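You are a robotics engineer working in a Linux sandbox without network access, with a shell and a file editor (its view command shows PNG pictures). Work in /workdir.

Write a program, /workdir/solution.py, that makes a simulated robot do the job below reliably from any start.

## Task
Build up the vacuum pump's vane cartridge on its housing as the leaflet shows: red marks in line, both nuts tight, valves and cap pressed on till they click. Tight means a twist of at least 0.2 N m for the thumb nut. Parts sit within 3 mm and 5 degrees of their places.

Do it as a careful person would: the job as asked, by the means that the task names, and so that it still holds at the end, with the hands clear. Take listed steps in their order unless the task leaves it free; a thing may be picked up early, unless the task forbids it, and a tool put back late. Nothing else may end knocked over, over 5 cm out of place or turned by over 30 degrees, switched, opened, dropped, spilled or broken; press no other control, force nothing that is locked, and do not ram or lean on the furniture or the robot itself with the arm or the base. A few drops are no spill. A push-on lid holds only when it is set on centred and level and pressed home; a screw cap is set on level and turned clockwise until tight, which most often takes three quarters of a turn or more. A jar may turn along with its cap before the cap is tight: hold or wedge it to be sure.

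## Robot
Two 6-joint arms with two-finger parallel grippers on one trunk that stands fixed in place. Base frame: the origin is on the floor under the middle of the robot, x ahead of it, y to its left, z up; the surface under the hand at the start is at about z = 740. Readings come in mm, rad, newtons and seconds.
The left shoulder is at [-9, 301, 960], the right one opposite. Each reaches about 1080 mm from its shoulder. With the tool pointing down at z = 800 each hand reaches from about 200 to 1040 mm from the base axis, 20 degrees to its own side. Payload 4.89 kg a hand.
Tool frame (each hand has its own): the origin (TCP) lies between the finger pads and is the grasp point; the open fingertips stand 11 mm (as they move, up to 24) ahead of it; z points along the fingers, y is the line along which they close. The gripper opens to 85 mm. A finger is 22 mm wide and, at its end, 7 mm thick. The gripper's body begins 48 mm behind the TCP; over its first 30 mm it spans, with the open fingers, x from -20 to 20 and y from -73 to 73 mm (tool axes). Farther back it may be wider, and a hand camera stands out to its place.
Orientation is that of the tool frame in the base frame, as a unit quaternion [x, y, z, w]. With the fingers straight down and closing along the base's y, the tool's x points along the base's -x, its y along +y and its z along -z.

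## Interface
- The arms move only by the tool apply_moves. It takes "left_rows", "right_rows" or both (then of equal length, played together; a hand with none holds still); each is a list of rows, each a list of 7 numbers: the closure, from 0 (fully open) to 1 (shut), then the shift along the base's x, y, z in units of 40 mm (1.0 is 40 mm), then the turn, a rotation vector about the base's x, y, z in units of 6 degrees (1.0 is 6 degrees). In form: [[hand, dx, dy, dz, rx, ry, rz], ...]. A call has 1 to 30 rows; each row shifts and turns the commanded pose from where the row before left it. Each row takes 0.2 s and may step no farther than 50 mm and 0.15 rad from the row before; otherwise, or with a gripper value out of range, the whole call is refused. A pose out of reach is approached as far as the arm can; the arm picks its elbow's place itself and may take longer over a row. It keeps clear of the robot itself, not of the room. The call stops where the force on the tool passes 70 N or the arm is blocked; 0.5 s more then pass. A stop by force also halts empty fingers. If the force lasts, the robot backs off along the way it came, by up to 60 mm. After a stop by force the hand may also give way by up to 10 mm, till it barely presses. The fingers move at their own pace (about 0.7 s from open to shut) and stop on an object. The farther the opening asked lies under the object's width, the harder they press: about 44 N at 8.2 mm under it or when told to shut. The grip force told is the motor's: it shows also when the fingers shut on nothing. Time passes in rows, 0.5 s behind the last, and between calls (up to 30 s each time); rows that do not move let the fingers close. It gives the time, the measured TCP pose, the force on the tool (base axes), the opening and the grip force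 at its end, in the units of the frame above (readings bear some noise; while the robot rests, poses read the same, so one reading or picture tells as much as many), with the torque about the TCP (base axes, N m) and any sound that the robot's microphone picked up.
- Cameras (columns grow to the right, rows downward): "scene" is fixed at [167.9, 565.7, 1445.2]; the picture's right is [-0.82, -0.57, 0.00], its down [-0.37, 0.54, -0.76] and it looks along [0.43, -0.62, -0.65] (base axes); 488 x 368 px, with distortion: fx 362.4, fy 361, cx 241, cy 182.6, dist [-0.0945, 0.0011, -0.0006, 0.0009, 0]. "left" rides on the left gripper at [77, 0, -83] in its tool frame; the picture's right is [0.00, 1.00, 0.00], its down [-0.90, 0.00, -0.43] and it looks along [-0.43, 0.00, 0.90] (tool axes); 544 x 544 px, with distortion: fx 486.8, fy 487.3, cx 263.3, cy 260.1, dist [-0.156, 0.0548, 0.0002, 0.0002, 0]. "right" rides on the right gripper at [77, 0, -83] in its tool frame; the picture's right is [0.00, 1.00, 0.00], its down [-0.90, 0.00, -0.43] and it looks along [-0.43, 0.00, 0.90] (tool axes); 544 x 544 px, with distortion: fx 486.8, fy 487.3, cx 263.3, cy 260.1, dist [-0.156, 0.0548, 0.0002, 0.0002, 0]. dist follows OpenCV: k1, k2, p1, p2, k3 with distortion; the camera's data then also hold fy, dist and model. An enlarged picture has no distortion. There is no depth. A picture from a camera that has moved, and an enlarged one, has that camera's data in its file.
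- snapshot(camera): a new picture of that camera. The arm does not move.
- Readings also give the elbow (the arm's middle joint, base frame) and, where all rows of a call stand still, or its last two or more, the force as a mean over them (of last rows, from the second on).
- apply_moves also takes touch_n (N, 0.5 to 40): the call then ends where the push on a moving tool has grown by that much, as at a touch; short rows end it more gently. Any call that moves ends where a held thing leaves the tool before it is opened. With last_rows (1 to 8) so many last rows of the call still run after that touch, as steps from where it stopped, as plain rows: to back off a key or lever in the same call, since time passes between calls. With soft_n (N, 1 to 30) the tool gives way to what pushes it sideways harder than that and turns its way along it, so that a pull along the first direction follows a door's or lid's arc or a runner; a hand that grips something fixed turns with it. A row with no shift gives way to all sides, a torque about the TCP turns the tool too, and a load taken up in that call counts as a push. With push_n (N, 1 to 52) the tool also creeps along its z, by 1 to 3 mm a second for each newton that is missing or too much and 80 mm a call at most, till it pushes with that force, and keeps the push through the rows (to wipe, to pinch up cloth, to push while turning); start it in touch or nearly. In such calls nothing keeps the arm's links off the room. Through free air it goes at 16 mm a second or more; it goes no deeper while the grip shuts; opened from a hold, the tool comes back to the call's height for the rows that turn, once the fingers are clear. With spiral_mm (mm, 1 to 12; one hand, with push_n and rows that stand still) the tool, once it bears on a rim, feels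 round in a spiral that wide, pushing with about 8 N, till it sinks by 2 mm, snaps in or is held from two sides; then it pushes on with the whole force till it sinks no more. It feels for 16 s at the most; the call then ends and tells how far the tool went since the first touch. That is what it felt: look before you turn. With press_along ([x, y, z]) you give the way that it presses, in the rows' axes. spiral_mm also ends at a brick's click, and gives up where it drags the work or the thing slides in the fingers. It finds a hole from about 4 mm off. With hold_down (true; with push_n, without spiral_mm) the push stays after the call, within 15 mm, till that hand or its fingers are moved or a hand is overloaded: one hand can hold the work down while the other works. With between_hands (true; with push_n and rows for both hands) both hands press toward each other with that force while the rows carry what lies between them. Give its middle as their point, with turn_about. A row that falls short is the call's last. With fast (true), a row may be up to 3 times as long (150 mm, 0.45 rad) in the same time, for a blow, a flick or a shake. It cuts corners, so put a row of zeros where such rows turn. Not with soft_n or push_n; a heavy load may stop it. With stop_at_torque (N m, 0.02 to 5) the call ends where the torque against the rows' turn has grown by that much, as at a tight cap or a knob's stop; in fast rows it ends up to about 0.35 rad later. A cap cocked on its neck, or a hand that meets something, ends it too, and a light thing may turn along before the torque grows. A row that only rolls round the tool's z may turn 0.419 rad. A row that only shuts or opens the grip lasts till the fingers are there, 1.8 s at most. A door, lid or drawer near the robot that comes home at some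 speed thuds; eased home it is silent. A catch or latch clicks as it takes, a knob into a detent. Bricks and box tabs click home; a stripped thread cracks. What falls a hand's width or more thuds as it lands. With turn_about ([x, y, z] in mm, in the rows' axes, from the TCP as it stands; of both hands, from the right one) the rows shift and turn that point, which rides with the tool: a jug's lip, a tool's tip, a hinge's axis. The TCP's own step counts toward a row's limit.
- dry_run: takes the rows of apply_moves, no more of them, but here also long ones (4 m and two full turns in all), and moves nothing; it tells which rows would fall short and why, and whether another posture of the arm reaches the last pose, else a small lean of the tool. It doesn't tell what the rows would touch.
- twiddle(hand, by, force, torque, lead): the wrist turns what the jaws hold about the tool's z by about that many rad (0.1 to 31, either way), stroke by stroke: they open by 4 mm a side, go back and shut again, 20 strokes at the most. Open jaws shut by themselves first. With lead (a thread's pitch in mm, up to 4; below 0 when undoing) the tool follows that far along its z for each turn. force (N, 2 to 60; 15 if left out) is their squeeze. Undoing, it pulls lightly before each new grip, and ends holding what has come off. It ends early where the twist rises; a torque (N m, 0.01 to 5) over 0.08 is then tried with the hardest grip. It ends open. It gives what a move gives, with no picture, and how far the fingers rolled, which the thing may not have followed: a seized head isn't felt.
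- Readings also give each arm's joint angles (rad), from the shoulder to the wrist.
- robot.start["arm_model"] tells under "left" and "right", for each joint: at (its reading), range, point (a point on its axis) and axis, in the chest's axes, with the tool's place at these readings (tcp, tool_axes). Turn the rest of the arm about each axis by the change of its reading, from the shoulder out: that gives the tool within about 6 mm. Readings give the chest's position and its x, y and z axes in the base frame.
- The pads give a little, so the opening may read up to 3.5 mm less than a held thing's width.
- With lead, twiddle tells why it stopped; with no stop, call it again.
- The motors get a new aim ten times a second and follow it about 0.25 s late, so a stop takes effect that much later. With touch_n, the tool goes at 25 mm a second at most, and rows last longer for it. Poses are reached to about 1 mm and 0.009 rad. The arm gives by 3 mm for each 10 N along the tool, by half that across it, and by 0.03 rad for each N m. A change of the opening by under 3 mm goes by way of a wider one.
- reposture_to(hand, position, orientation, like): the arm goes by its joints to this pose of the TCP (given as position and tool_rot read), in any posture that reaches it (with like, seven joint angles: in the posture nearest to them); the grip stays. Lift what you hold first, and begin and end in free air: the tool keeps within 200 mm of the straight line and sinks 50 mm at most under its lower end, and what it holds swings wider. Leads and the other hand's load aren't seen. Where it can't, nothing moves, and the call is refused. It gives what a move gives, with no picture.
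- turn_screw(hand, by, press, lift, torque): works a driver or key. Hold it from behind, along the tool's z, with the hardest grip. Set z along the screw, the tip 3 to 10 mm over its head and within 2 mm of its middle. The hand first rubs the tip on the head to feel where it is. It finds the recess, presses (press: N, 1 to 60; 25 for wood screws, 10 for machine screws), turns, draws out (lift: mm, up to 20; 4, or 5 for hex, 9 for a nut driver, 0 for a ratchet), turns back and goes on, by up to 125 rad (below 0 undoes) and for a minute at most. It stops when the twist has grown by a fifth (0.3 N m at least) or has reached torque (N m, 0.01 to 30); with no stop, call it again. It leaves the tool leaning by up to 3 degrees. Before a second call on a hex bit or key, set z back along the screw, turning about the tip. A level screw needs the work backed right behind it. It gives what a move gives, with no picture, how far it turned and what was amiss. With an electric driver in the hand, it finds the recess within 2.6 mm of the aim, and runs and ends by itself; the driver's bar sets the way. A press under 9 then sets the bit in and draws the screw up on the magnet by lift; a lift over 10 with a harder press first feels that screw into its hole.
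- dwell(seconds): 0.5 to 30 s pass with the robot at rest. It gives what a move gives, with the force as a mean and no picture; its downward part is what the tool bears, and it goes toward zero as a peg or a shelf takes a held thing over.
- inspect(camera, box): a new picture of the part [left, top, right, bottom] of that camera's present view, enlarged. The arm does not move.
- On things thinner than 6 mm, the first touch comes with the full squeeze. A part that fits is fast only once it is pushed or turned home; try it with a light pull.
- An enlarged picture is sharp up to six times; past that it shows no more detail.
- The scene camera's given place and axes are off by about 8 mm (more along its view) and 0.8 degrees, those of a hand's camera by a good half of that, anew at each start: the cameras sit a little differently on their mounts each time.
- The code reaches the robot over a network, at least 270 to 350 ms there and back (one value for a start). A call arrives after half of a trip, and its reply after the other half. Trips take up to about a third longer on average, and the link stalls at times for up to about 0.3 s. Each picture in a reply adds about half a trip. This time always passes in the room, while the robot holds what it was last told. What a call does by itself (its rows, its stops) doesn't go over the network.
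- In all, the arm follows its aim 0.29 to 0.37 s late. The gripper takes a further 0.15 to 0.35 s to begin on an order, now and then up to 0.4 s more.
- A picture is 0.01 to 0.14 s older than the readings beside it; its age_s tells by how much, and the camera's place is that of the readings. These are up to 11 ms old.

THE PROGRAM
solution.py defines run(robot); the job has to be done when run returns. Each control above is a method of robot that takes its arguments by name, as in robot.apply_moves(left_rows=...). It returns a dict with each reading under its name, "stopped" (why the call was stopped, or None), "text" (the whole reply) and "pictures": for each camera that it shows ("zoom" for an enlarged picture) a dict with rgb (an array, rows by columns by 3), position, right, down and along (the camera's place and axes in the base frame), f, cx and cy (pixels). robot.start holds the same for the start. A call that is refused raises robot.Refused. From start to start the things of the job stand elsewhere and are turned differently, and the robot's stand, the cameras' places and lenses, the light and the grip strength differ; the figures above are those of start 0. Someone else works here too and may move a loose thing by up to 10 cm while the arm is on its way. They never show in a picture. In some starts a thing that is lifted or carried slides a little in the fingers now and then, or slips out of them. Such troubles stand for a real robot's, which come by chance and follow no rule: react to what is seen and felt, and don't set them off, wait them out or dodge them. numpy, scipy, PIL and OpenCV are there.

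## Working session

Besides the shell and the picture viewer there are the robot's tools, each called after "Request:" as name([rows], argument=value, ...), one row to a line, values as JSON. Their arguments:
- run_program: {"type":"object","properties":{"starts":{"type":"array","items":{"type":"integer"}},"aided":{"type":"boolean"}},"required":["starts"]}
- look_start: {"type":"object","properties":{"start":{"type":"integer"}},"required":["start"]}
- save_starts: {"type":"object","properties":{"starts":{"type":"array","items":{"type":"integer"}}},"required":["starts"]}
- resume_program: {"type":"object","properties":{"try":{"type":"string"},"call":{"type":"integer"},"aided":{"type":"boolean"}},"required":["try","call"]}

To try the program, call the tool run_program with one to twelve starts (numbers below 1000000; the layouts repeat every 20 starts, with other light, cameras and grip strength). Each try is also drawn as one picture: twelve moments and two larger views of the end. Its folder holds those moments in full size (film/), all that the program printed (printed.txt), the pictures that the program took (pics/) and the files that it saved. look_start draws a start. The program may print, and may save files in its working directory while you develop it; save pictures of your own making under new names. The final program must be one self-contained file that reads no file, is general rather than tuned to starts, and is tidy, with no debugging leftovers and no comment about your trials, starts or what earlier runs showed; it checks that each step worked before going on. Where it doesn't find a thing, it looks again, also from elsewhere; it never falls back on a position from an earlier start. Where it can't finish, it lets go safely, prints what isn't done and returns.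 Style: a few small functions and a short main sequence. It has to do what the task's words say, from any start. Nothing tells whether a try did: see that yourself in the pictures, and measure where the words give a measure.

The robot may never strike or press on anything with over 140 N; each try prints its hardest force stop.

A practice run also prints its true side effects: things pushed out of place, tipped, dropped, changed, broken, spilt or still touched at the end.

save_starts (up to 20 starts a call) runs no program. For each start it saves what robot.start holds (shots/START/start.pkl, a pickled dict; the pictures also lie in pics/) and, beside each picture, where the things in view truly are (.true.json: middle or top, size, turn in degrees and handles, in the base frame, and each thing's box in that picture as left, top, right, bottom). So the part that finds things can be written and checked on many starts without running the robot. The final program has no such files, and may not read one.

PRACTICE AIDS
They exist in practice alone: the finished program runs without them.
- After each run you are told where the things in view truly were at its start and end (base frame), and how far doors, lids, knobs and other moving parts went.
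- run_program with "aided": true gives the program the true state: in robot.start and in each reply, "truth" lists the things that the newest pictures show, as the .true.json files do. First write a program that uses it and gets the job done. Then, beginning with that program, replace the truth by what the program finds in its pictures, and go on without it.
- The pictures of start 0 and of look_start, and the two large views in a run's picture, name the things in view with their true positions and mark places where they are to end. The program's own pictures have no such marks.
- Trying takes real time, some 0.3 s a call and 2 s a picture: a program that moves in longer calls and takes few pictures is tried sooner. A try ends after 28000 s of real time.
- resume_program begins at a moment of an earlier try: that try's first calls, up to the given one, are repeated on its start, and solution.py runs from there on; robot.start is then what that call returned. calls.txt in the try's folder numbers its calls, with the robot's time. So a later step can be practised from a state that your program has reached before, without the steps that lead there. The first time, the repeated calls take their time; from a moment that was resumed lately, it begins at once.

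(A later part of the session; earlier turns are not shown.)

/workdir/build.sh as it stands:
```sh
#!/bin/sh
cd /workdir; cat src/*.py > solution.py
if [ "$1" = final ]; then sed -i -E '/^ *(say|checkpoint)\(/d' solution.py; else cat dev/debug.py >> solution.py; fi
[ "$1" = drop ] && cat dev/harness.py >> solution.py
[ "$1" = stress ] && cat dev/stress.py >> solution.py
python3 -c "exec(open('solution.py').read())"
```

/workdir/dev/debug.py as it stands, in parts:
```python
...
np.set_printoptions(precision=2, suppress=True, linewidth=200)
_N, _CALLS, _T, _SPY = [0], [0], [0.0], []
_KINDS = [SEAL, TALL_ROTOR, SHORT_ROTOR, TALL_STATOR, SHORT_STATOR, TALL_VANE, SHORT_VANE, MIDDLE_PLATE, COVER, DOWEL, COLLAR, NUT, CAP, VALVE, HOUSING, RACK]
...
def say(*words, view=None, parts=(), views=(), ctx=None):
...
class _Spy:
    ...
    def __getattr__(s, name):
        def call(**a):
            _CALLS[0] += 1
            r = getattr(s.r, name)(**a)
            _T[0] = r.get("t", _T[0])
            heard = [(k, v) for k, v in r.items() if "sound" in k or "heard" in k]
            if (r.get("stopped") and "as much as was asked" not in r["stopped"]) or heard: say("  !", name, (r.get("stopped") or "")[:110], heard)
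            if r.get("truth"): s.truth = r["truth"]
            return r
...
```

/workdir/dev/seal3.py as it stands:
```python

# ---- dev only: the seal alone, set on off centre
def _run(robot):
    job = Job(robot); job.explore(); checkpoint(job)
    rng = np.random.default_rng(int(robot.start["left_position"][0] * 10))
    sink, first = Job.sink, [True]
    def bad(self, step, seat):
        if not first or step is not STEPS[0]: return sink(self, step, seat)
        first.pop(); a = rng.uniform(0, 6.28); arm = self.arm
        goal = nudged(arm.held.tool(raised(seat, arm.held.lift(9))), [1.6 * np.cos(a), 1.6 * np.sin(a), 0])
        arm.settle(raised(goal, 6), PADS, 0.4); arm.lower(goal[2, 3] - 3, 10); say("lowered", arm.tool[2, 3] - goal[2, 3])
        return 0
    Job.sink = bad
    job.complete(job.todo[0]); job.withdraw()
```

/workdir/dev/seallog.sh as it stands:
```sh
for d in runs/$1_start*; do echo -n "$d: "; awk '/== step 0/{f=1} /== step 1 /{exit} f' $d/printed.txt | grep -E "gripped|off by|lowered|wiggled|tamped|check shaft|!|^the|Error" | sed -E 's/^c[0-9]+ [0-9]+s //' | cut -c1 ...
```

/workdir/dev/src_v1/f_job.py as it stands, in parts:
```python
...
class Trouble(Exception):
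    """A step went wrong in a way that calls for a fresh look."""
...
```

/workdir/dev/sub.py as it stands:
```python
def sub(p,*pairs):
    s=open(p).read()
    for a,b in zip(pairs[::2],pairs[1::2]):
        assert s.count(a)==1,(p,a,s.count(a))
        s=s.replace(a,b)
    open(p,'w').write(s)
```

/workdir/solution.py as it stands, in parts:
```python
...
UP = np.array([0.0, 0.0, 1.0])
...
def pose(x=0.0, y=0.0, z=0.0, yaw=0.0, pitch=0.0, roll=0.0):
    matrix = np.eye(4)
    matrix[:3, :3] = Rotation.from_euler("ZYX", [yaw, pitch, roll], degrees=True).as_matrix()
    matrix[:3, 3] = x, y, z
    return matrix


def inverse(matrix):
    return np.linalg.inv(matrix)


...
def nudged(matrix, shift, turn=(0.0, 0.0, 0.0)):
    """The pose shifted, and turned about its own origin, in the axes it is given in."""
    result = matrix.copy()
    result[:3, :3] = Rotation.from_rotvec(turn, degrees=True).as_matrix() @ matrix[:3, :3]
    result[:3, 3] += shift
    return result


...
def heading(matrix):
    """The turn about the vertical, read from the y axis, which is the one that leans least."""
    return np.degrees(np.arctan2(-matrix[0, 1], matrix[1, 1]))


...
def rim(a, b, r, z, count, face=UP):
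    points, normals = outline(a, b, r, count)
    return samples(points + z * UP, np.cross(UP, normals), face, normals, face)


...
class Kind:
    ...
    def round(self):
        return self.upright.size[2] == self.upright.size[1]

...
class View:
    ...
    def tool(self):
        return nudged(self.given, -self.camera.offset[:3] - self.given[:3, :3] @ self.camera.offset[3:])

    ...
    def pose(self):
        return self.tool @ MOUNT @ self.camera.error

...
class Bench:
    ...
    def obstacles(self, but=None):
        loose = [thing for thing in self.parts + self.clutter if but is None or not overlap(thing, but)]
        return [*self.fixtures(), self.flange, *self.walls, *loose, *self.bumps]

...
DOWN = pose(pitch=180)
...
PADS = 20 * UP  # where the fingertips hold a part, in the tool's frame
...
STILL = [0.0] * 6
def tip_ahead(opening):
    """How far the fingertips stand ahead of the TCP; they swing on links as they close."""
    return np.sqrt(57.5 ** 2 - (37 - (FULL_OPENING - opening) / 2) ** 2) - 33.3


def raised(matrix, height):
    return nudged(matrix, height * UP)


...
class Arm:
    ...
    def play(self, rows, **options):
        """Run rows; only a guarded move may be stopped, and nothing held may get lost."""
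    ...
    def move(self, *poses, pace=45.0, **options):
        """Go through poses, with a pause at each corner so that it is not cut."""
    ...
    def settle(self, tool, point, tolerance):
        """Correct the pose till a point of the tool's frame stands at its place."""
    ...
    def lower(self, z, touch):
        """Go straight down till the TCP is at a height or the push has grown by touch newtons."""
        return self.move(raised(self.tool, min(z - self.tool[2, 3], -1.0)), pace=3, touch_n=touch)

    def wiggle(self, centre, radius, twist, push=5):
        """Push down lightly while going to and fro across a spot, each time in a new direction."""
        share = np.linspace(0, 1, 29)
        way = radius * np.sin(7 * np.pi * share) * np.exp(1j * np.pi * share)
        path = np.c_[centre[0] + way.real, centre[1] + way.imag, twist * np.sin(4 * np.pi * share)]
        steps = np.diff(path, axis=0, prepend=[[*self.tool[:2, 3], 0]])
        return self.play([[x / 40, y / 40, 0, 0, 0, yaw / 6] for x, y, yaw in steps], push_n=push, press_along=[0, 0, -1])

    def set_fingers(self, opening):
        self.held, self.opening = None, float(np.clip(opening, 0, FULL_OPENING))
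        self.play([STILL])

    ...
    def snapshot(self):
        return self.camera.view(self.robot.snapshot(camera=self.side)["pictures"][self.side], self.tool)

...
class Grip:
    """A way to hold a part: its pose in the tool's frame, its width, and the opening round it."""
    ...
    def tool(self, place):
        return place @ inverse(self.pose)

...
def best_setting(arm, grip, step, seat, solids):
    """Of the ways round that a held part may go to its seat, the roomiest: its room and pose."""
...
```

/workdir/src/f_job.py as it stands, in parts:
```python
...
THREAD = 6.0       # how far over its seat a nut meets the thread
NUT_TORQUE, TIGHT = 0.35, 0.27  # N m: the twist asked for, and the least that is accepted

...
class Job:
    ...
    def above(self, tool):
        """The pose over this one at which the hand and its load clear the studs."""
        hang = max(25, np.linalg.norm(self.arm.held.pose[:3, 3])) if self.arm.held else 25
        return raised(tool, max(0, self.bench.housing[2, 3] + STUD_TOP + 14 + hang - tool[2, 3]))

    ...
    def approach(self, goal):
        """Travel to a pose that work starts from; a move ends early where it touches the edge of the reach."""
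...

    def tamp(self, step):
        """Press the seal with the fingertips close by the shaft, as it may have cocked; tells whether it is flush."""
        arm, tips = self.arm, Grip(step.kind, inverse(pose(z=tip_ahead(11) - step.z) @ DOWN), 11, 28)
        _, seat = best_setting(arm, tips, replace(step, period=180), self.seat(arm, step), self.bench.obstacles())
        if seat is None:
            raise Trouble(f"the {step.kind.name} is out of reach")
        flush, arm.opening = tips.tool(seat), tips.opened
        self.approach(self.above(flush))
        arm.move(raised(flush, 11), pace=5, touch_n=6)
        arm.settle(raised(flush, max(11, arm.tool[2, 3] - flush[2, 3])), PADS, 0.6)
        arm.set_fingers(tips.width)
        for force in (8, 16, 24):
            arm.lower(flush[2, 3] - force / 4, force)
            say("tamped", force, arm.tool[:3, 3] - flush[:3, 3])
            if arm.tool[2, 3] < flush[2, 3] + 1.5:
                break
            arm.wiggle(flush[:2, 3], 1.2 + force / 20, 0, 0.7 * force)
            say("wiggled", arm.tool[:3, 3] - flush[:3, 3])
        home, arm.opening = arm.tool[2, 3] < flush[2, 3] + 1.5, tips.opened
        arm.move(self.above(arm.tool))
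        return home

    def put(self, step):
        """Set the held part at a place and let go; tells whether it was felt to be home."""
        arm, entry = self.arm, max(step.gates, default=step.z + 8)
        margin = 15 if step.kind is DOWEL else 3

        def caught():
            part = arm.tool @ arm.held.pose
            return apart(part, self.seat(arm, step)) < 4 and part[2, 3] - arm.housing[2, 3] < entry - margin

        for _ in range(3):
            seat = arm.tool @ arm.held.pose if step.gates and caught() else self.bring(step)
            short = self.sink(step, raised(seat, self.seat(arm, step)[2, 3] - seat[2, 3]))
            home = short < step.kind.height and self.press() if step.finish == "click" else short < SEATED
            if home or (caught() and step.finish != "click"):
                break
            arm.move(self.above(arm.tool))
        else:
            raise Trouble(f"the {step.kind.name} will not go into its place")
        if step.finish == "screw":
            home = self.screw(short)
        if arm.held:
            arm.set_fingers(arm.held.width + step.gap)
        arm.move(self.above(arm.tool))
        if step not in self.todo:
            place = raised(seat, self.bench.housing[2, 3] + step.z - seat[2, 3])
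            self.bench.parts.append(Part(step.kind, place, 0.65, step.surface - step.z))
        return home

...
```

Request:
run_program(starts=[612,617,618,620,622,623,624,625], aided=true)

```text
start 612: the program ran to its end; ended at 148 s after 78 calls; force stops 0; side effects: none; picture: runs/033_start612/film.png
truly, at the start (base frame, mm): shaft seal middle [835.0, 161.0, 744.0], turned -50.0 degrees; tall rotor middle [512.0, 6.0, 752.0], turned 94.0 degrees; tall stator middle [690.0, -124.0, 752.0], turned -85.0 degrees; tall vane middle [828.0, -206.0, 764.0], turned -90.0 degrees; tall vane middle [828.0, -242.0, 764.0], turned -90.0 degrees; short rotor middle [695.0, 106.0, 748.0], turned -3.0 degrees; short stator middle [650.0, 262.0, 748.0], turned -102.0 degrees; short vane middle [614.0, -256.0, 748.0], turned -157.0 degrees; short vane middle [943.0, -333.0, 748.0], turned 56.0 degrees; middle plate middle [924.0, 240.0, 745.0], turned 125.0 degrees; end cover middle [528.0, -96.0, 749.0], turned 180.0 degrees; dowel pin middle [864.0, -224.0, 794.0], turned -90.0 degrees; spacer collar middle [609.0, -197.0, 745.0], turned -145.0 degrees; dowel pin middle [864.0, -296.0, 794.0], turned -90.0 degrees; spacer collar middle [622.0, -273.0, 745.0], turned 69.0 degrees; thumb nut middle [687.0, -362.0, 747.0], turned 101.0 degrees
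truly, at the end (base frame, mm): shaft seal middle [816.0, -59.0, 775.0], turned -92.0 degrees; tall rotor middle [512.0, 6.0, 752.0], turned 94.0 degrees; tall stator middle [690.0, -124.0, 752.0], turned -85.0 degrees; tall vane middle [828.0, -206.0, 764.0], turned -90.0 degrees; tall vane middle [828.0, -242.0, 764.0], turned -90.0 degrees; short rotor middle [695.0, 106.0, 748.0], turned -3.0 degrees; short stator middle [650.0, 262.0, 748.0], turned -102.0 degrees; short vane middle [614.0, -256.0, 748.0], turned -157.0 degrees; short vane middle [943.0, -333.0, 748.0], turned 56.0 degrees; middle plate middle [924.0, 240.0, 745.0], turned 125.0 degrees; end cover middle [528.0, -96.0, 749.0], turned 180.0 degrees; dowel pin middle [864.0, -224.0, 794.0], turned -90.0 degrees; spacer collar middle [609.0, -197.0, 745.0], turned -145.0 degrees; dowel pin middle [864.0, -296.0, 794.0], turned -90.0 degrees; spacer collar middle [622.0, -273.0, 745.0], turned 69.0 degrees; thumb nut middle [687.0, -362.0, 747.0], turned 101.0 degrees
................................................................................................................................................................................................................................................................................................................................................................................................................................................................................................................................................................................................................................................................................................................................................................................................................................................................................................................................................................................................................................................................................................................................................................................................................................................................................................................................................................................................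...................................................................................................................................................................................................................................................................................................................................................................................................................................................................................................................................................................................................................................................................................................................................................................................................................................................................................................................................................................................................................................................................................................................................................................................................

start 617: the program ran to its end; ended at 169 s after 85 calls; force stops 0; side effects: none; picture: runs/033_start617/film.png
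truly, at the start (base frame, mm): shaft seal middle [517.0, -179.0, 744.0], turned -140.0 degrees; tall rotor middle [588.0, 203.0, 752.0], turned 68.0 degrees; tall stator middle [556.0, 107.0, 752.0], turned 118.0 degrees; tall vane middle [728.0, -206.0, 764.0], turned -90.0 degrees; short rotor middle [733.0, 271.0, 748.0], turned 142.0 degrees; short stator middle [655.0, 77.0, 748.0], turned 86.0 degrees; short vane middle [728.0, -136.0, 748.0], turned -73.0 degrees; short vane middle [625.0, -211.0, 748.0], turned -25.0 degrees; middle plate middle [924.0, 216.0, 745.0], turned 3.0 degrees; end cover middle [578.0, -46.0, 749.0], turned 94.0 degrees; spacer collar middle [665.0, -282.0, 745.0], turned 45.0 degrees; dowel pin middle [764.0, -296.0, 794.0], turned -90.0 degrees; spacer collar middle [602.0, -294.0, 745.0], turned -131.0 degrees; thumb nut middle [375.0, -295.0, 747.0], turned 64.0 degrees; exhaust valve middle [511.0, -78.0, 746.0], turned 57.0 degrees; thumb nut middle [651.0, -438.0, 747.0], turned -83.0 degrees
truly, at the end (base frame, mm): shaft seal middle [716.0, -60.0, 775.0], turned -109.0 degrees; tall rotor middle [588.0, 203.0, 752.0], turned 68.0 degrees; tall stator middle [556.0, 107.0, 752.0], turned 118.0 degrees; tall vane middle [728.0, -206.0, 764.0], turned -90.0 degrees; tall vane middle [728.0, -242.0, 764.0], turned -90.0 degrees; short rotor middle [733.0, 271.0, 748.0], turned 142.0 degrees; short stator middle [655.0, 77.0, 748.0], turned 86.0 degrees; short vane middle [728.0, -136.0, 748.0], turned -73.0 degrees; short vane middle [625.0, -211.0, 748.0], turned -25.0 degrees; middle plate middle [924.0, 216.0, 745.0], turned 3.0 degrees; end cover middle [578.0, -46.0, 749.0], turned 94.0 degrees; dowel pin middle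 [764.0, -224.0, 794.0], turned -90.0 degrees; spacer collar middle [665.0, -282.0, 745.0], turned 45.0 degrees; dowel pin middle [764.0, -296.0, 794.0], turned -90.0 degrees; spacer collar middle [602.0, -294.0, 745.0], turned -131.0 degrees; thumb nut middle [375.0, -295.0, 747.0], turned 64.0 degrees
...............................................................................................................................................................................................................................................................................................................................................................................................................................................................................................................................................................................................................................................................................................................................................................................................................................................................................................................................................................................................................................................................................................................................................................................................................................................................................................................................................................................................................................................................................................................................................................................................................................................................................................................................................................................................................................................................................................................................................................................................................................................................................................................................................................................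....................................................................................................................................................................................................................................................................................................................................................................................................................

start 618: the program ran to its end; ended at 2825 s after 1196 calls; force stops 0; side effects: none; picture: runs/033_start618/film.png
truly, at the start (base frame, mm): shaft seal middle [578.0, -449.0, 744.0], turned 147.0 degrees; tall rotor middle [683.0, 130.0, 752.0], turned 30.0 degrees; tall stator middle [750.0, 41.0, 752.0], turned 171.0 degrees; tall vane middle [728.0, -256.0, 764.0], turned -90.0 degrees; tall vane middle [728.0, -292.0, 764.0], turned -90.0 degrees; short rotor middle [555.0, 134.0, 748.0], turned 113.0 degrees; short stator middle [483.0, -75.0, 748.0], turned -99.0 degrees; short vane middle [517.0, -194.0, 748.0], turned 174.0 degrees; short vane middle [682.0, -119.0, 760.0], turned -63.0 degrees; middle plate middle [786.0, 277.0, 745.0], turned 7.0 degrees; end cover middle [384.0, -22.0, 749.0], turned 91.0 degrees; dowel pin middle [764.0, -274.0, 794.0], turned -90.0 degrees; spacer collar middle [569.0, -266.0, 745.0], turned 137.0 degrees; dowel pin middle [764.0, -346.0, 794.0], turned -90.0 degrees; spacer collar middle [780.0, -183.0, 745.0], turned -118.0 degrees; thumb nut middle [425.0, -231.0, 747.0], turned 51.0 degrees
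truly, at the end (base frame, mm): shaft seal middle [716.0, -110.0, 780.0], turned -144.0 degrees; tall rotor middle [683.0, 130.0, 752.0], turned 30.0 degrees; tall stator middle [750.0, 41.0, 752.0], turned 171.0 degrees; tall vane middle [728.0, -256.0, 764.0], turned -90.0 degrees; short rotor middle [555.0, 134.0, 748.0], turned 113.0 degrees; short stator middle [483.0, -75.0, 748.0], turned -99.0 degrees; short vane middle [517.0, -194.0, 748.0], turned 174.0 degrees; short vane middle [592.0, -112.0, 748.0], turned 20.0 degrees; middle plate middle [786.0, 277.0, 745.0], turned 7.0 degrees; end cover middle [384.0, -22.0, 749.0], turned 91.0 degrees; spacer collar middle [569.0, -266.0, 745.0], turned 137.0 degrees; spacer collar middle [780.0, -183.0, 745.0], turned -118.0 degrees; thumb nut middle [425.0, -231.0, 747.0], turned 51.0 degrees; exhaust valve middle [684.0, -226.0, 746.0], turned -117.0 degrees; exhaust valve middle [694.0, -269.0, 746.0], turned 88.0 degrees; bearing cap middle [791.0, -76.0, 746.0], turned 144.0 degrees
.........................................................................................................................................................................................................................................................................................................................................................................................................................................................................................................................................................................................................................................................................................................................................................................................................................................................................................................................................................................................................................................................................................................................................................................................................................................................................................................................................................................................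..........................................................................................................................................................................................................................................................................................................................................................................................................................................................................................................................................................................................................................................................................................................................................................................................................................................................................................................................................................................................................................................................................................................................................................................................................

start 620: the program ran to its end; ended at 155 s after 80 calls; force stops 0; side effects: none; picture: runs/033_start620/film.png
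truly, at the start (base frame, mm): shaft seal middle [790.0, -171.0, 744.0], turned 15.0 degrees; tall rotor middle [780.0, -56.0, 752.0], turned -8.0 degrees; tall stator middle [534.0, 112.0, 752.0], turned -99.0 degrees; tall vane middle [728.0, -206.0, 764.0], turned -90.0 degrees; tall vane middle [728.0, -242.0, 764.0], turned -90.0 degrees; short rotor middle [660.0, 210.0, 748.0], turned -47.0 degrees; short stator middle [565.0, 302.0, 748.0], turned -32.0 degrees; short vane middle [629.0, -102.0, 748.0], turned -17.0 degrees; short vane middle [653.0, -1.0, 748.0], turned 47.0 degrees; middle plate middle [658.0, 77.0, 745.0], turned 112.0 degrees; end cover middle [544.0, -347.0, 749.0], turned 80.0 degrees; dowel pin middle [764.0, -224.0, 794.0], turned -90.0 degrees; spacer collar middle [575.0, -249.0, 745.0], turned -172.0 degrees; dowel pin middle [764.0, -296.0, 794.0], turned -90.0 degrees; spacer collar middle [508.0, -437.0, 745.0], turned 32.0 degrees; thumb nut middle [501.0, -75.0, 747.0], turned -77.0 degrees
truly, at the end (base frame, mm): shaft seal middle [716.0, -59.0, 775.0], turned 34.0 degrees; tall rotor middle [780.0, -56.0, 752.0], turned -8.0 degrees; tall stator middle [534.0, 112.0, 752.0], turned -99.0 degrees; tall vane middle [728.0, -206.0, 764.0], turned -90.0 degrees; tall vane middle [728.0, -242.0, 764.0], turned -90.0 degrees; short rotor middle [660.0, 210.0, 748.0], turned -47.0 degrees; short stator middle [565.0, 302.0, 748.0], turned -32.0 degrees; short vane middle [629.0, -102.0, 748.0], turned -17.0 degrees; short vane middle [653.0, -1.0, 748.0], turned 47.0 degrees; middle plate middle [658.0, 77.0, 745.0], turned 112.0 degrees; end cover middle [544.0, -347.0, 749.0], turned 80.0 degrees; dowel pin middle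 [764.0, -224.0, 794.0], turned -90.0 degrees; spacer collar middle [575.0, -249.0, 745.0], turned -172.0 degrees; dowel pin middle [764.0, -296.0, 794.0], turned -90.0 degrees; spacer collar middle [508.0, -437.0, 745.0], turned 32.0 degrees; thumb nut middle [501.0, -75.0, 747.0], turned -77.0 degrees
...............................................................................................................................................................................................................................................................................................................................................................................................................................................................................................................................................................................................................................................................................................................................................................................................................................................................................................................................................................................................................................................................................................................................................................................................................................................................................................................................................................................................................................................................................................................................................................................................................................................................................................................................................................................................................................................................................................................................................................................................................................................................................................................................................................................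....................................................................................................................................................................................................................................................................................................................................................................................................................

start 622: the program ran to its end; ended at 152 s after 77 calls; force stops 0; side effects: none; picture: runs/033_start622/film.png
truly, at the start (base frame, mm): shaft seal middle [635.0, -331.0, 744.0], turned -177.0 degrees; tall rotor middle [634.0, -138.0, 752.0], turned 124.0 degrees; tall stator middle [454.0, 95.0, 752.0], turned -83.0 degrees; tall vane middle [728.0, -206.0, 764.0], turned -90.0 degrees; tall vane middle [728.0, -242.0, 764.0], turned -90.0 degrees; short rotor middle [855.0, 257.0, 748.0], turned -50.0 degrees; short stator middle [740.0, 84.0, 748.0], turned -91.0 degrees; short vane middle [653.0, 63.0, 748.0], turned 81.0 degrees; short vane middle [605.0, -23.0, 748.0], turned -131.0 degrees; middle plate middle [629.0, 232.0, 745.0], turned 0.0 degrees; end cover middle [469.0, -217.0, 749.0], turned -52.0 degrees; dowel pin middle [764.0, -224.0, 794.0], turned -90.0 degrees; spacer collar middle [639.0, 77.0, 745.0], turned -7.0 degrees; dowel pin middle [764.0, -296.0, 794.0], turned -90.0 degrees; spacer collar middle [575.0, -174.0, 745.0], turned 142.0 degrees; thumb nut middle [426.0, -22.0, 747.0], turned 149.0 degrees
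truly, at the end (base frame, mm): shaft seal middle [716.0, -60.0, 775.0], turned -129.0 degrees; tall rotor middle [634.0, -138.0, 752.0], turned 124.0 degrees; tall stator middle [454.0, 95.0, 752.0], turned -83.0 degrees; tall vane middle [728.0, -206.0, 764.0], turned -90.0 degrees; tall vane middle [728.0, -242.0, 764.0], turned -90.0 degrees; short rotor middle [855.0, 257.0, 748.0], turned -50.0 degrees; short stator middle [740.0, 84.0, 748.0], turned -91.0 degrees; short vane middle [653.0, 63.0, 748.0], turned 81.0 degrees; middle plate middle [629.0, 232.0, 745.0], turned 0.0 degrees; end cover middle [469.0, -217.0, 749.0], turned -52.0 degrees; dowel pin middle [764.0, -224.0, 794.0], turned -90.0 degrees; spacer collar middle [639.0, 77.0, 745.0], turned -7.0 degrees; dowel pin middle [764.0, -296.0, 794.0], turned -90.0 degrees; spacer collar middle [575.0, -174.0, 745.0], turned 142.0 degrees; thumb nut middle [426.0, -22.0, 747.0], turned 149.0 degrees; exhaust valve middle [914.0, -312.0, 746.0], turned -161.0 degrees
..................................................................................................................................................................................................................................................................................................................................................................................................................................................................................................................................................................................................................................................................................................................................................................................................................................................................................................................................................................................................................................................................................................................................................................................................................................................................................................................................................................................................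.................................................................................................................................................................................................................................................................................................................................................................................................................................................................................................................................................................................................................................................................................................................................................................................................................................................................................................................................................................................................................................................................................................................................................................................................

start 623: the program ran to its end; ended at 163 s after 81 calls; force stops 0; side effects: none; picture: runs/033_start623/film.png
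truly, at the start (base frame, mm): shaft seal middle [802.0, -173.0, 744.0], turned 113.0 degrees; tall rotor middle [553.0, 241.0, 752.0], turned 148.0 degrees; tall stator middle [607.0, 116.0, 752.0], turned -117.0 degrees; tall vane middle [728.0, -206.0, 764.0], turned -90.0 degrees; tall vane middle [728.0, -242.0, 764.0], turned -90.0 degrees; short rotor middle [418.0, 7.0, 748.0], turned 120.0 degrees; short stator middle [684.0, 261.0, 748.0], turned -80.0 degrees; short vane middle [609.0, 33.0, 748.0], turned 173.0 degrees; short vane middle [618.0, -385.0, 748.0], turned -127.0 degrees; middle plate middle [732.0, 139.0, 745.0], turned -83.0 degrees; end cover middle [539.0, -260.0, 749.0], turned 90.0 degrees; dowel pin middle [764.0, -224.0, 794.0], turned -90.0 degrees; spacer collar middle [567.0, -30.0, 745.0], turned -11.0 degrees; dowel pin middle [764.0, -296.0, 794.0], turned -90.0 degrees; spacer collar middle [516.0, -127.0, 745.0], turned -140.0 degrees; thumb nut middle [800.0, -17.0, 747.0], turned -38.0 degrees
truly, at the end (base frame, mm): shaft seal middle [716.0, -60.0, 775.0], turned 146.0 degrees; tall rotor middle [553.0, 241.0, 752.0], turned 148.0 degrees; tall stator middle [607.0, 116.0, 752.0], turned -117.0 degrees; tall vane middle [728.0, -206.0, 764.0], turned -90.0 degrees; tall vane middle [728.0, -242.0, 764.0], turned -90.0 degrees; short stator middle [684.0, 261.0, 748.0], turned -80.0 degrees; short vane middle [618.0, -385.0, 748.0], turned -127.0 degrees; middle plate middle [732.0, 139.0, 745.0], turned -83.0 degrees; end cover middle [539.0, -260.0, 749.0], turned 90.0 degrees; dowel pin middle [764.0, -224.0, 794.0], turned -90.0 degrees; dowel pin middle [764.0, -296.0, 794.0], turned -90.0 degrees; spacer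 collar middle [516.0, -127.0, 745.0], turned -140.0 degrees; thumb nut middle [800.0, -17.0, 747.0], turned -38.0 degrees; exhaust valve middle [777.0, -77.0, 746.0], turned -58.0 degrees; thumb nut middle [636.0, -192.0, 747.0], turned -125.0 degrees; exhaust valve middle [375.0, -206.0, 746.0], turned 100.0 degrees
................................................................................................................................................................................................................................................................................................................................................................................................................................................................................................................................................................................................................................................................................................................................................................................................................................................................................................................................................................................................................................................................................................................................................................................................................................................................................................................................................................................................................................................................................................................................................................................................................................................................................................................................................................................................................................................................................................................................................................................................................................................................................................................................................................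...................................................................................................................................................................................................................................................................................................................................................................................................................................

start 624: the program ran to its end; ended at 173 s after 91 calls; force stops 0; side effects: none; picture: runs/033_start624/film.png
truly, at the start (base frame, mm): shaft seal middle [606.0, -104.0, 744.0], turned -81.0 degrees; tall rotor middle [726.0, 73.0, 752.0], turned -25.0 degrees; tall stator middle [972.0, 263.0, 752.0], turned 142.0 degrees; tall vane middle [828.0, -206.0, 764.0], turned -90.0 degrees; tall vane middle [828.0, -242.0, 764.0], turned -90.0 degrees; short rotor middle [772.0, 167.0, 748.0], turned -142.0 degrees; short stator middle [578.0, 75.0, 748.0], turned -176.0 degrees; short vane middle [765.0, -126.0, 748.0], turned 140.0 degrees; short vane middle [667.0, -4.0, 748.0], turned -62.0 degrees; middle plate middle [769.0, -201.0, 745.0], turned 87.0 degrees; end cover middle [533.0, -332.0, 749.0], turned -126.0 degrees; dowel pin middle [864.0, -224.0, 794.0], turned -90.0 degrees; spacer collar middle [756.0, -355.0, 745.0], turned 11.0 degrees; dowel pin middle [864.0, -296.0, 794.0], turned -90.0 degrees; spacer collar middle [781.0, -458.0, 745.0], turned -30.0 degrees; thumb nut middle [898.0, -180.0, 747.0], turned 150.0 degrees
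truly, at the end (base frame, mm): shaft seal middle [816.0, -60.0, 775.0], turned -56.0 degrees; tall rotor middle [726.0, 73.0, 752.0], turned -25.0 degrees; tall stator middle [972.0, 263.0, 752.0], turned 142.0 degrees; tall vane middle [828.0, -206.0, 764.0], turned -90.0 degrees; tall vane middle [828.0, -242.0, 764.0], turned -90.0 degrees; short rotor middle [772.0, 167.0, 748.0], turned -142.0 degrees; short stator middle [578.0, 75.0, 748.0], turned -176.0 degrees; short vane middle [765.0, -126.0, 748.0], turned 140.0 degrees; short vane middle [667.0, -4.0, 748.0], turned -62.0 degrees; middle plate middle [769.0, -201.0, 745.0], turned 87.0 degrees; end cover middle [533.0, -332.0, 749.0], turned -126.0 degrees; dowel pin middle [864.0, -224.0, 794.0], turned -90.0 degrees; spacer collar middle [756.0, -355.0, 745.0], turned 11.0 degrees; dowel pin middle [864.0, -296.0, 794.0], turned -90.0 degrees; spacer collar middle [781.0, -458.0, 745.0], turned -30.0 degrees; thumb nut middle [898.0, -180.0, 747.0], turned 150.0 degrees
...............................................................................................................................................................................................................................................................................................................................................................................................................................................................................................................................................................................................................................................................................................................................................................................................................................................................................................................................................................................................................................................................................................................................................................................................................................................................................................................................................................................................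....................................................................................................................................................................................................................................................................................................................................................................................................................................................................................................................................................................................................................................................................................................................................................................................................................................................................................................................................................................................................................................................................................................................................................................................................

start 625: the program ran to its end; ended at 179 s after 85 calls; force stops 0; side effects: none; picture: runs/033_start625/film.png
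truly, at the start (base frame, mm): shaft seal middle [625.0, -279.0, 744.0], turned 165.0 degrees; tall rotor middle [519.0, 7.0, 752.0], turned -121.0 degrees; tall stator middle [631.0, 125.0, 752.0], turned -7.0 degrees; tall vane middle [728.0, -206.0, 764.0], turned -90.0 degrees; tall vane middle [728.0, -242.0, 764.0], turned -90.0 degrees; short rotor middle [612.0, -72.0, 748.0], turned 9.0 degrees; short stator middle [440.0, -101.0, 748.0], turned -138.0 degrees; short vane middle [603.0, -442.0, 748.0], turned -41.0 degrees; short vane middle [490.0, -384.0, 748.0], turned -5.0 degrees; middle plate middle [745.0, 113.0, 745.0], turned -75.0 degrees; end cover middle [546.0, -163.0, 749.0], turned 96.0 degrees; dowel pin middle [764.0, -224.0, 794.0], turned -90.0 degrees; spacer collar middle [577.0, -11.0, 745.0], turned -177.0 degrees; dowel pin middle [764.0, -296.0, 794.0], turned -90.0 degrees; spacer collar middle [617.0, -209.0, 745.0], turned 32.0 degrees; thumb nut middle [917.0, -351.0, 747.0], turned -124.0 degrees
truly, at the end (base frame, mm): shaft seal middle [716.0, -60.0, 775.0], turned -145.0 degrees; tall stator middle [631.0, 125.0, 752.0], turned -7.0 degrees; tall vane middle [728.0, -206.0, 764.0], turned -90.0 degrees; tall vane middle [728.0, -242.0, 764.0], turned -90.0 degrees; short rotor middle [612.0, -72.0, 748.0], turned 9.0 degrees; short stator middle [440.0, -101.0, 748.0], turned -138.0 degrees; short vane middle [603.0, -442.0, 748.0], turned -41.0 degrees; short vane middle [490.0, -384.0, 748.0], turned -5.0 degrees; middle plate middle [745.0, 113.0, 745.0], turned -75.0 degrees; end cover middle [546.0, -163.0, 749.0], turned 96.0 degrees; dowel pin middle [764.0, -224.0, 794.0], turned -90.0 degrees; dowel pin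 middle [764.0, -296.0, 794.0], turned -90.0 degrees; spacer collar middle [617.0, -209.0, 745.0], turned 32.0 degrees; thumb nut middle [917.0, -351.0, 747.0], turned -124.0 degrees; exhaust valve middle [548.0, -359.0, 746.0], turned -139.0 degrees; thumb nut middle [826.0, -312.0, 747.0], turned -153.0 degrees
.....................................................................................................................................................................................................................................................................................................................................................................................................................................................................................................................................................................................................................................................................................................................................................................................................................................................................................................................................................................................................................................................................................................................................................................................................................................................................................................................................................................................................................................................................................................................................................................................................................................................................................................................................................................................................................................................................................................................................................................................................................................................................................................................................................................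..............................................................................................................................................................................................................................................................................................................................................................................................................................
```

```bash
cd /workdir && sh dev/seallog.sh 033
```

```text
033_start612: G 0.|o(-0.42,0.42)|o(-0.04,0.05)|lowered 2.30 |tamped 8 [-0.06 0.32 0.95] |chk True [-0.51 -0.04 -0.25] 0.00 0.54 [v2] T:[([|
033_start617: G 0.|o(0.1,-0.19)|o(-0.23,0.02)|lowered -0.02 |tamped 8 [ 0.24 -0.77 7.43] |W[-0.56 0.43 7.13]|tamped 16 [-0.36 0.33 0.03] |chk True [-0.05 -0.27 0.17] 0.00 0.57 [v2] T:[([|
033_start618: G 0.|o(-0.06,0.25)|o(0.17,-0.42)|lowered 2.01 |tamped 8 [ 0.48 -0.23 8.16] |W[-0.72 0.07 8.26]|tamped 16 [ 0.48 -0.13 8.16] |W[-0.52 0.07 8.16]|tamped 24 [ 1.08 -0.03 8.26] |W[-1.32 -0.13 7.86]|chk False [-0.04 -0.32 -0.1 ] 0.00 0.35 [v2] T:[(|G -9.|lowered -0.50 |there is no room to take the shaft seal|tamped 8 [ 0.38 -0.13 8.46] |W[-0.12
033_start620: G 0.|o(0.27,-0.36)|o(-0.05,-0.7)|lowered 2.27 |tamped 8 [-0.05 -0.49 0.22] |chk True [-0.31 -0.26 0.91] 0.00 0.56 [v2] T:[([|
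033_start622: G 0.|o(0.4,-0.01)|o(-0.2,-0.51)|lowered 1.34 |tamped 8 [-0.56 0.54 0.19] |chk True [ 0.03 -0.19 0.08] 0.00 0.49 [v2] T:[([|
033_start623: G 0.|o(0.55,-0.25)|o(-0.08,-0.49)|lowered 2.61 |tamped 8 [ 0.79 -0.6 8.36] |W[-0.41 -0. 0.46]|tamped 16 [-0.11 -0. 0.36] |chk True [-0.01 -0.31 0.84] 0.00 0.59 [v2] T:[([|
033_start624: G 0.|o(-0.06,0.07)|o(-0.02,-0.32)|lowered 1.13 |tamped 8 [ 0.03 -0.37 7.58] |W[-1.47 -0.27 7.28]|tamped 16 [-1.37 -0.07 3.38] |W[ 0.63 -0.17 0.38]|tamped 24 [ 1.13 -0.07 0.38] |chk True [ 0.13 -0.25 0.36] 0.00 0.69 [v2] T:[([|
033_start625: G 0.|o(0.13,0.28)|o(-0.08,-0.07)|lowered 1.69 |tamped 8 [0.68 0.33 7.94] |W[-0.72 -0.87 4.94]|tamped 16 [-0.62 0.13 0.64] |chk True [ 0.01 -0.48 0.8 ] 0.00 0.53 [v2] T:[([|
```

```bash
cd /workdir && grep -E "^c(7|8)[0-9] " runs/033_start618/printed.txt | cut -c1-120; cat > dev/seal1.py <<'EOF'

# ---- dev only: un-cock a seal
def _run(robot):
    robot.start["pictures"] = {"left": None, "right": None}
    robot.start["arm_model"] = {s: {"point": [[-9, 301 * k, 0]]} for s, k in (("left", 1), ("right", -1))}
    arm = Arm(robot, "right" if robot.start["right_position"][2] < 900 else "left"); arm.opening = 11
    flush = 780 + tip_ahead(16)
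    def log(tag, r):
        t = {t["name"]: t for t in robot.snapshot(camera=arm.side)["truth"]}.get("shaft seal")
        print(tag, arm.tool[:3, 3] - [0, 0, flush], round(heading(arm.tool)), arm.width, r[arm.side + "_wrist_force"], r.get("stopped"), t and (t["centre"], t.get("tilt"), t["yaw"]))
    log("start", robot.start)
    centre = pose(716, -110, flush, heading(arm.tool)) @ DOWN
    arm.move(raised(centre, 11)); arm.set_fingers(30)
    log("lower", arm.lower(flush - 1, 3))
    arm.opening = 12
    log("shut", arm.play([STILL]))
    log("up", arm.move(raised(arm.tool, 10), pace=3, touch_n=15))
    log("up", arm.move(raised(arm.tool, 90), pace=5, touch_n=15))
EOF
./build.sh; cat dev/seal1.py >> solution.py
```

```text
c78 150s tamped 8 [ 0.48 -0.23  8.16] 
c79 157s wiggled [-0.72  0.07  8.26] 
c80 158s tamped 16 [ 0.48 -0.13  8.16] 
c81 165s wiggled [-0.52  0.07  8.16] 
c82 167s tamped 24 [ 1.08 -0.03  8.26] 
c83 174s wiggled [-1.32 -0.13  7.86] 
c86 180s check shaft seal False [-0.04 -0.32 -0.1 ] 0.00 0.35 [v2] T:[([716.0, -110.0, 780.0], 21)]
c88 183s search shaft seal [] [[714.0, -109.0, 780.0]] [v3] T:[([716.0, -110.0, 780.0], 21)]
```

Request:
resume_program(try="033_start618", call=83, aided=true)

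```text
start 618: the program ran to its end; ended at 190 s after 11 calls; force stops 0; side effects: none; picture: runs/034_start618/film.png
truly, at the start (base frame, mm): shaft seal middle [578.0, -449.0, 744.0], turned 147.0 degrees; tall rotor middle [683.0, 130.0, 752.0], turned 30.0 degrees; tall stator middle [750.0, 41.0, 752.0], turned 171.0 degrees; tall vane middle [728.0, -256.0, 764.0], turned -90.0 degrees; tall vane middle [728.0, -292.0, 764.0], turned -90.0 degrees; short rotor middle [555.0, 134.0, 748.0], turned 113.0 degrees; short stator middle [483.0, -75.0, 748.0], turned -99.0 degrees; short vane middle [517.0, -194.0, 748.0], turned 174.0 degrees; short vane middle [682.0, -119.0, 760.0], turned -63.0 degrees; middle plate middle [786.0, 277.0, 745.0], turned 7.0 degrees; end cover middle [384.0, -22.0, 749.0], turned 91.0 degrees; dowel pin middle [764.0, -274.0, 794.0], turned -90.0 degrees; spacer collar middle [569.0, -266.0, 745.0], turned 137.0 degrees; dowel pin middle [764.0, -346.0, 794.0], turned -90.0 degrees; spacer collar middle [780.0, -183.0, 745.0], turned -118.0 degrees; thumb nut middle [425.0, -231.0, 747.0], turned 51.0 degrees
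truly, at the end (base frame, mm): shaft seal middle [716.0, -110.0, 780.0], turned -143.0 degrees; tall rotor middle [683.0, 130.0, 752.0], turned 30.0 degrees; tall stator middle [750.0, 41.0, 752.0], turned 171.0 degrees; tall vane middle [728.0, -256.0, 764.0], turned -90.0 degrees; tall vane middle [728.0, -292.0, 764.0], turned -90.0 degrees; short rotor middle [555.0, 134.0, 748.0], turned 113.0 degrees; short stator middle [483.0, -75.0, 748.0], turned -99.0 degrees; short vane middle [517.0, -194.0, 748.0], turned 174.0 degrees; short vane middle [682.0, -119.0, 760.0], turned -63.0 degrees; middle plate middle [786.0, 277.0, 745.0], turned 7.0 degrees; end cover middle [384.0, -22.0, 749.0], turned 91.0 degrees; dowel pin middle [764.0, -274.0, 794.0], turned -90.0 degrees; spacer collar middle [569.0, -266.0, 745.0], turned 137.0 degrees; spacer collar middle [780.0, -183.0, 745.0], turned -118.0 degrees; thumb nut middle [425.0, -231.0, 747.0], turned 51.0 degrees; exhaust valve middle [684.0, -226.0, 746.0], turned -117.0 degrees
............................................................................................................................................................................................................................................................................................................................................................................................................................................................................................................................................................................................................................................................................................................................................................................................................................................................................................................................................................................................................................................................................................................................................................................................................................................................................................................................................................................................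.......................................................................................................................................................................................................................................................................................................................................................................................................................................................................................................................................................................................................................................................................................................................................................................................................................................................................................................................................................................................................................................................................................................................................................................................................
```

```bash
cd /workdir && cut -c1-300 runs/034_start618/printed.txt | grep -v '^\.\.'
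```

```text
start [ 714.7  -109.8     7.65] 90 11.0 [-1.1, -0.9, 18.3] None ([716.0, -110.0, 780.0], 21, -144.0)
lower [ 715.8  -110.     -0.75] 90 30.4 [-0.7, 0.3, 0.8] stopped in row 3 (right hand): the force on the tool changed by as much as was asked; the commanded pose now lies on the row's line, as far along as the tool got ([716.0, -110.0, 780.0], 21, -144.0)
shut [ 713.8  -109.8     2.05] 90 14.6 [-7.8, -1.1, 8.0] None ([716.0, -110.0, 780.0], 22, -143.0)
c8 184s   ! apply_moves stopped in row 4 (right hand): the held thing left the tool; the commanded pose is now the measured one [] 
up [ 713.6  -109.3     5.45] 90 12.7 [-1.0, -0.2, 2.7] stopped in row 4 (right hand): the held thing left the tool; the commanded pose is now the measured one ([716.0, -110.0, 780.0], 22, -143.0)
up [ 712.7  -109.8    92.95] 90 11.9 [-1.2, -0.4, 0.3] None ([716.0, -110.0, 780.0], 22, -143.0)
c11 189s cpu 0.07 
```

```bash
cd /workdir && sed -i 's/heading(arm.tool)) @ DOWN/heading(arm.tool) - 45) @ DOWN/; s/arm.move(raised(centre, 11)); arm.set_fingers(30)/arm.move(raised(arm.tool, 5)); arm.set_fingers(30); arm.move(raised(centre, 11))/' dev/seal1.py && ./build.sh; cat dev/seal1.py >> solution.py
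```

```text
(no output)
```

Request:
resume_program(try="033_start618", call=83, aided=true)

```text
start 618: the program ran to its end; ended at 189 s after 12 calls; force stops 0; side effects: none; picture: runs/035_start618/film.png
truly, at the start (base frame, mm): shaft seal middle [578.0, -449.0, 744.0], turned 147.0 degrees; tall rotor middle [683.0, 130.0, 752.0], turned 30.0 degrees; tall stator middle [750.0, 41.0, 752.0], turned 171.0 degrees; tall vane middle [728.0, -256.0, 764.0], turned -90.0 degrees; tall vane middle [728.0, -292.0, 764.0], turned -90.0 degrees; short rotor middle [555.0, 134.0, 748.0], turned 113.0 degrees; short stator middle [483.0, -75.0, 748.0], turned -99.0 degrees; short vane middle [517.0, -194.0, 748.0], turned 174.0 degrees; short vane middle [682.0, -119.0, 760.0], turned -63.0 degrees; middle plate middle [786.0, 277.0, 745.0], turned 7.0 degrees; end cover middle [384.0, -22.0, 749.0], turned 91.0 degrees; dowel pin middle [764.0, -274.0, 794.0], turned -90.0 degrees; spacer collar middle [569.0, -266.0, 745.0], turned 137.0 degrees; dowel pin middle [764.0, -346.0, 794.0], turned -90.0 degrees; spacer collar middle [780.0, -183.0, 745.0], turned -118.0 degrees; thumb nut middle [425.0, -231.0, 747.0], turned 51.0 degrees
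truly, at the end (base frame, mm): shaft seal middle [716.0, -110.0, 775.0], turned -150.0 degrees; tall rotor middle [683.0, 130.0, 752.0], turned 30.0 degrees; tall stator middle [750.0, 41.0, 752.0], turned 171.0 degrees; short rotor middle [555.0, 134.0, 748.0], turned 113.0 degrees; short stator middle [483.0, -75.0, 748.0], turned -99.0 degrees; short vane middle [517.0, -194.0, 748.0], turned 174.0 degrees; short vane middle [682.0, -119.0, 760.0], turned -63.0 degrees; middle plate middle [786.0, 277.0, 745.0], turned 7.0 degrees; end cover middle [384.0, -22.0, 749.0], turned 91.0 degrees; spacer collar middle [569.0, -266.0, 745.0], turned 137.0 degrees; spacer collar middle [780.0, -183.0, 745.0], turned -118.0 degrees; thumb nut middle [425.0, -231.0, 747.0], turned 51.0 degrees; bearing cap middle [791.0, -76.0, 746.0], turned 144.0 degrees; pump leaflet middle [940.0, -110.0, 873.0], turned -90.0 degrees; spreader disc middle [576.0, 350.0, 745.0], turned -90.0 degrees; brass strainer middle [576.0, 445.0, 745.0], turned -90.0 degrees
......................................................................................................................................................................................................................................................................................................................................................................................................................................................................................................................................................................................................................................................................................................................................................................................................................................................................................................................................................................................................................................................................................................................................................................................................................................................................................................................................................................................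.............................................................................................................................................................................................................................................................................................................................................................................................................................................................................................................................................................................................................................................................................................................................................................................................................................................................................................................................................................................................................................................................................................................................................................................................................
```

```bash
cd /workdir && cut -c1-300 runs/035_start618/printed.txt | grep -v '^\.\.'
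```

```text
start [ 714.7  -109.8     7.65] 90 11.0 [-1.1, -0.9, 18.3] None ([716.0, -110.0, 780.0], 21, -144.0)
lower [ 715.1  -110.1    -0.45] 45 30.4 [0.1, 0.7, 0.1] None ([716.0, -110.0, 780.0], 21, -144.0)
shut [ 713.9  -109.      1.35] 45 14.6 [-1.5, 2.2, 5.5] None ([716.0, -110.0, 779.0], 15, -147.0)
c9 187s   ! apply_moves stopped in row 4 (right hand): the held thing left the tool; the commanded pose is now the measured one [] 
up [ 714.   -109.1     2.95] 45 14.5 [-0.6, -0.8, 1.1] stopped in row 4 (right hand): the held thing left the tool; the commanded pose is now the measured one ([716.0, -110.0, 779.0], 17, -148.0)
up [ 714.9  -109.4     5.95] 45 12.4 [2.7, -1.8, 1.8] stopped in row 3 (right hand): the force on the tool changed by as much as was asked; the commanded pose now lies on the row's line, as far along as the tool got ([716.0, -110.0, 775.0], 0, -150.0)
c12 189s cpu 0.07 
```

```bash
cd /workdir && cat > /tmp/e.py <<'EOF'
exec(open('dev/sub.py').read())
s=open('src/f_job.py').read()
a=s.index('    def tamp(self, step):'); b=s.index('    def put(self, step):')
s=s[:a]+'''    def press_flush(self, flush):
        """Press on the seal with the fingertips close by the shaft; tells whether they get down to the plate."""
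        arm, limit = self.arm, flush[2, 3] + 1.5
        arm.move(raised(flush, 11), pace=5, touch_n=6)
        arm.settle(raised(flush, max(11, arm.tool[2, 3] - flush[2, 3])), PADS, 0.6)
        arm.set_fingers(BY_SHAFT)
        for force in (8, 16, 24):
            if arm.tool[2, 3] > limit:
                arm.lower(flush[2, 3] - force / 4, force)
                say("tamped", force, arm.tool[:3, 3] - flush[:3, 3])
            if arm.tool[2, 3] > limit:
                arm.wiggle(flush[:2, 3], 1.2 + force / 20, 0, 0.7 * force)
                say("wiggled", arm.tool[:3, 3] - flush[:3, 3])
        home, arm.opening = arm.tool[2, 3] < limit, ROUND_SEAL
        arm.move(raised(arm.tool, 12), pace=4, touch_n=40)
        return home

    def pinch(self, tool):
        """Squeeze and lift a cocked seal where it stands out, which slides it off its pocket's rim."""
        arm = self.arm
        arm.move(raised(tool, 12), tool, pace=4, touch_n=4)
        arm.set_fingers(BY_SHAFT + 1)
        say("pinched", arm.width)
        arm.move(raised(arm.tool, 3), pace=2, touch_n=15)
        arm.set_fingers(ROUND_SEAL)
        arm.move(raised(arm.tool, 12))

    def tamp(self, step):
        """Press the seal home, as it may have cocked; tells whether it lies flush."""
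        arm, tips = self.arm, Grip(step.kind, inverse(pose(z=tip_ahead(BY_SHAFT) - step.z) @ DOWN), ROUND_SEAL, ROUND_SEAL)
        _, seat = best_setting(arm, tips, replace(step, period=180), self.seat(arm, step), self.bench.obstacles())
        if seat is None:
            raise Trouble(f"the {step.kind.name} is out of reach")
        flush, arm.opening = tips.tool(seat), ROUND_SEAL
        self.approach(self.above(flush))
        home = self.press_flush(flush)
        for turn in (44, -44, 0):
            if not home:
                self.pinch(nudged(flush, 0, turn * UP))
                home = self.press_flush(flush)
        arm.move(self.above(arm.tool))
        return home

'''+s[b:]
open('src/f_job.py','w').write(s)
sub('src/f_job.py','''NUT_TORQUE, TIGHT =''','''BY_SHAFT, ROUND_SEAL = 11.0, 30.0  # openings of the fingers that press on the seal, and that clear it
NUT_TORQUE, TIGHT =''')
sub('dev/debug.py','''            _CALLS[0] += 1
''','''            _CALLS[0] += 1
            if _CALLS[0] > _LIMIT[0]: raise RuntimeError("call limit")
''','_N, _CALLS, _T, _SPY = [0], [0], [0.0], []','_N, _CALLS, _T, _SPY, _LIMIT = [0], [0], [0.0], [], [1100]')
EOF
python3 /tmp/e.py; echo "_LIMIT[0] = 150" >> dev/seal3.py; sed -i 's/1.6 \* np/2.0 * np/g' dev/seal3.py; sed -i 's/\[2.0 \* np.cos(a), 2.0 \* np.sin(a), 0\]/[1.6 * np.cos(a), 1.6 * np.sin(a), 0]/' dev/seal3.py; ./build.sh; cat dev/seal3.py >> solution.py
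```

```text
(no output)
```

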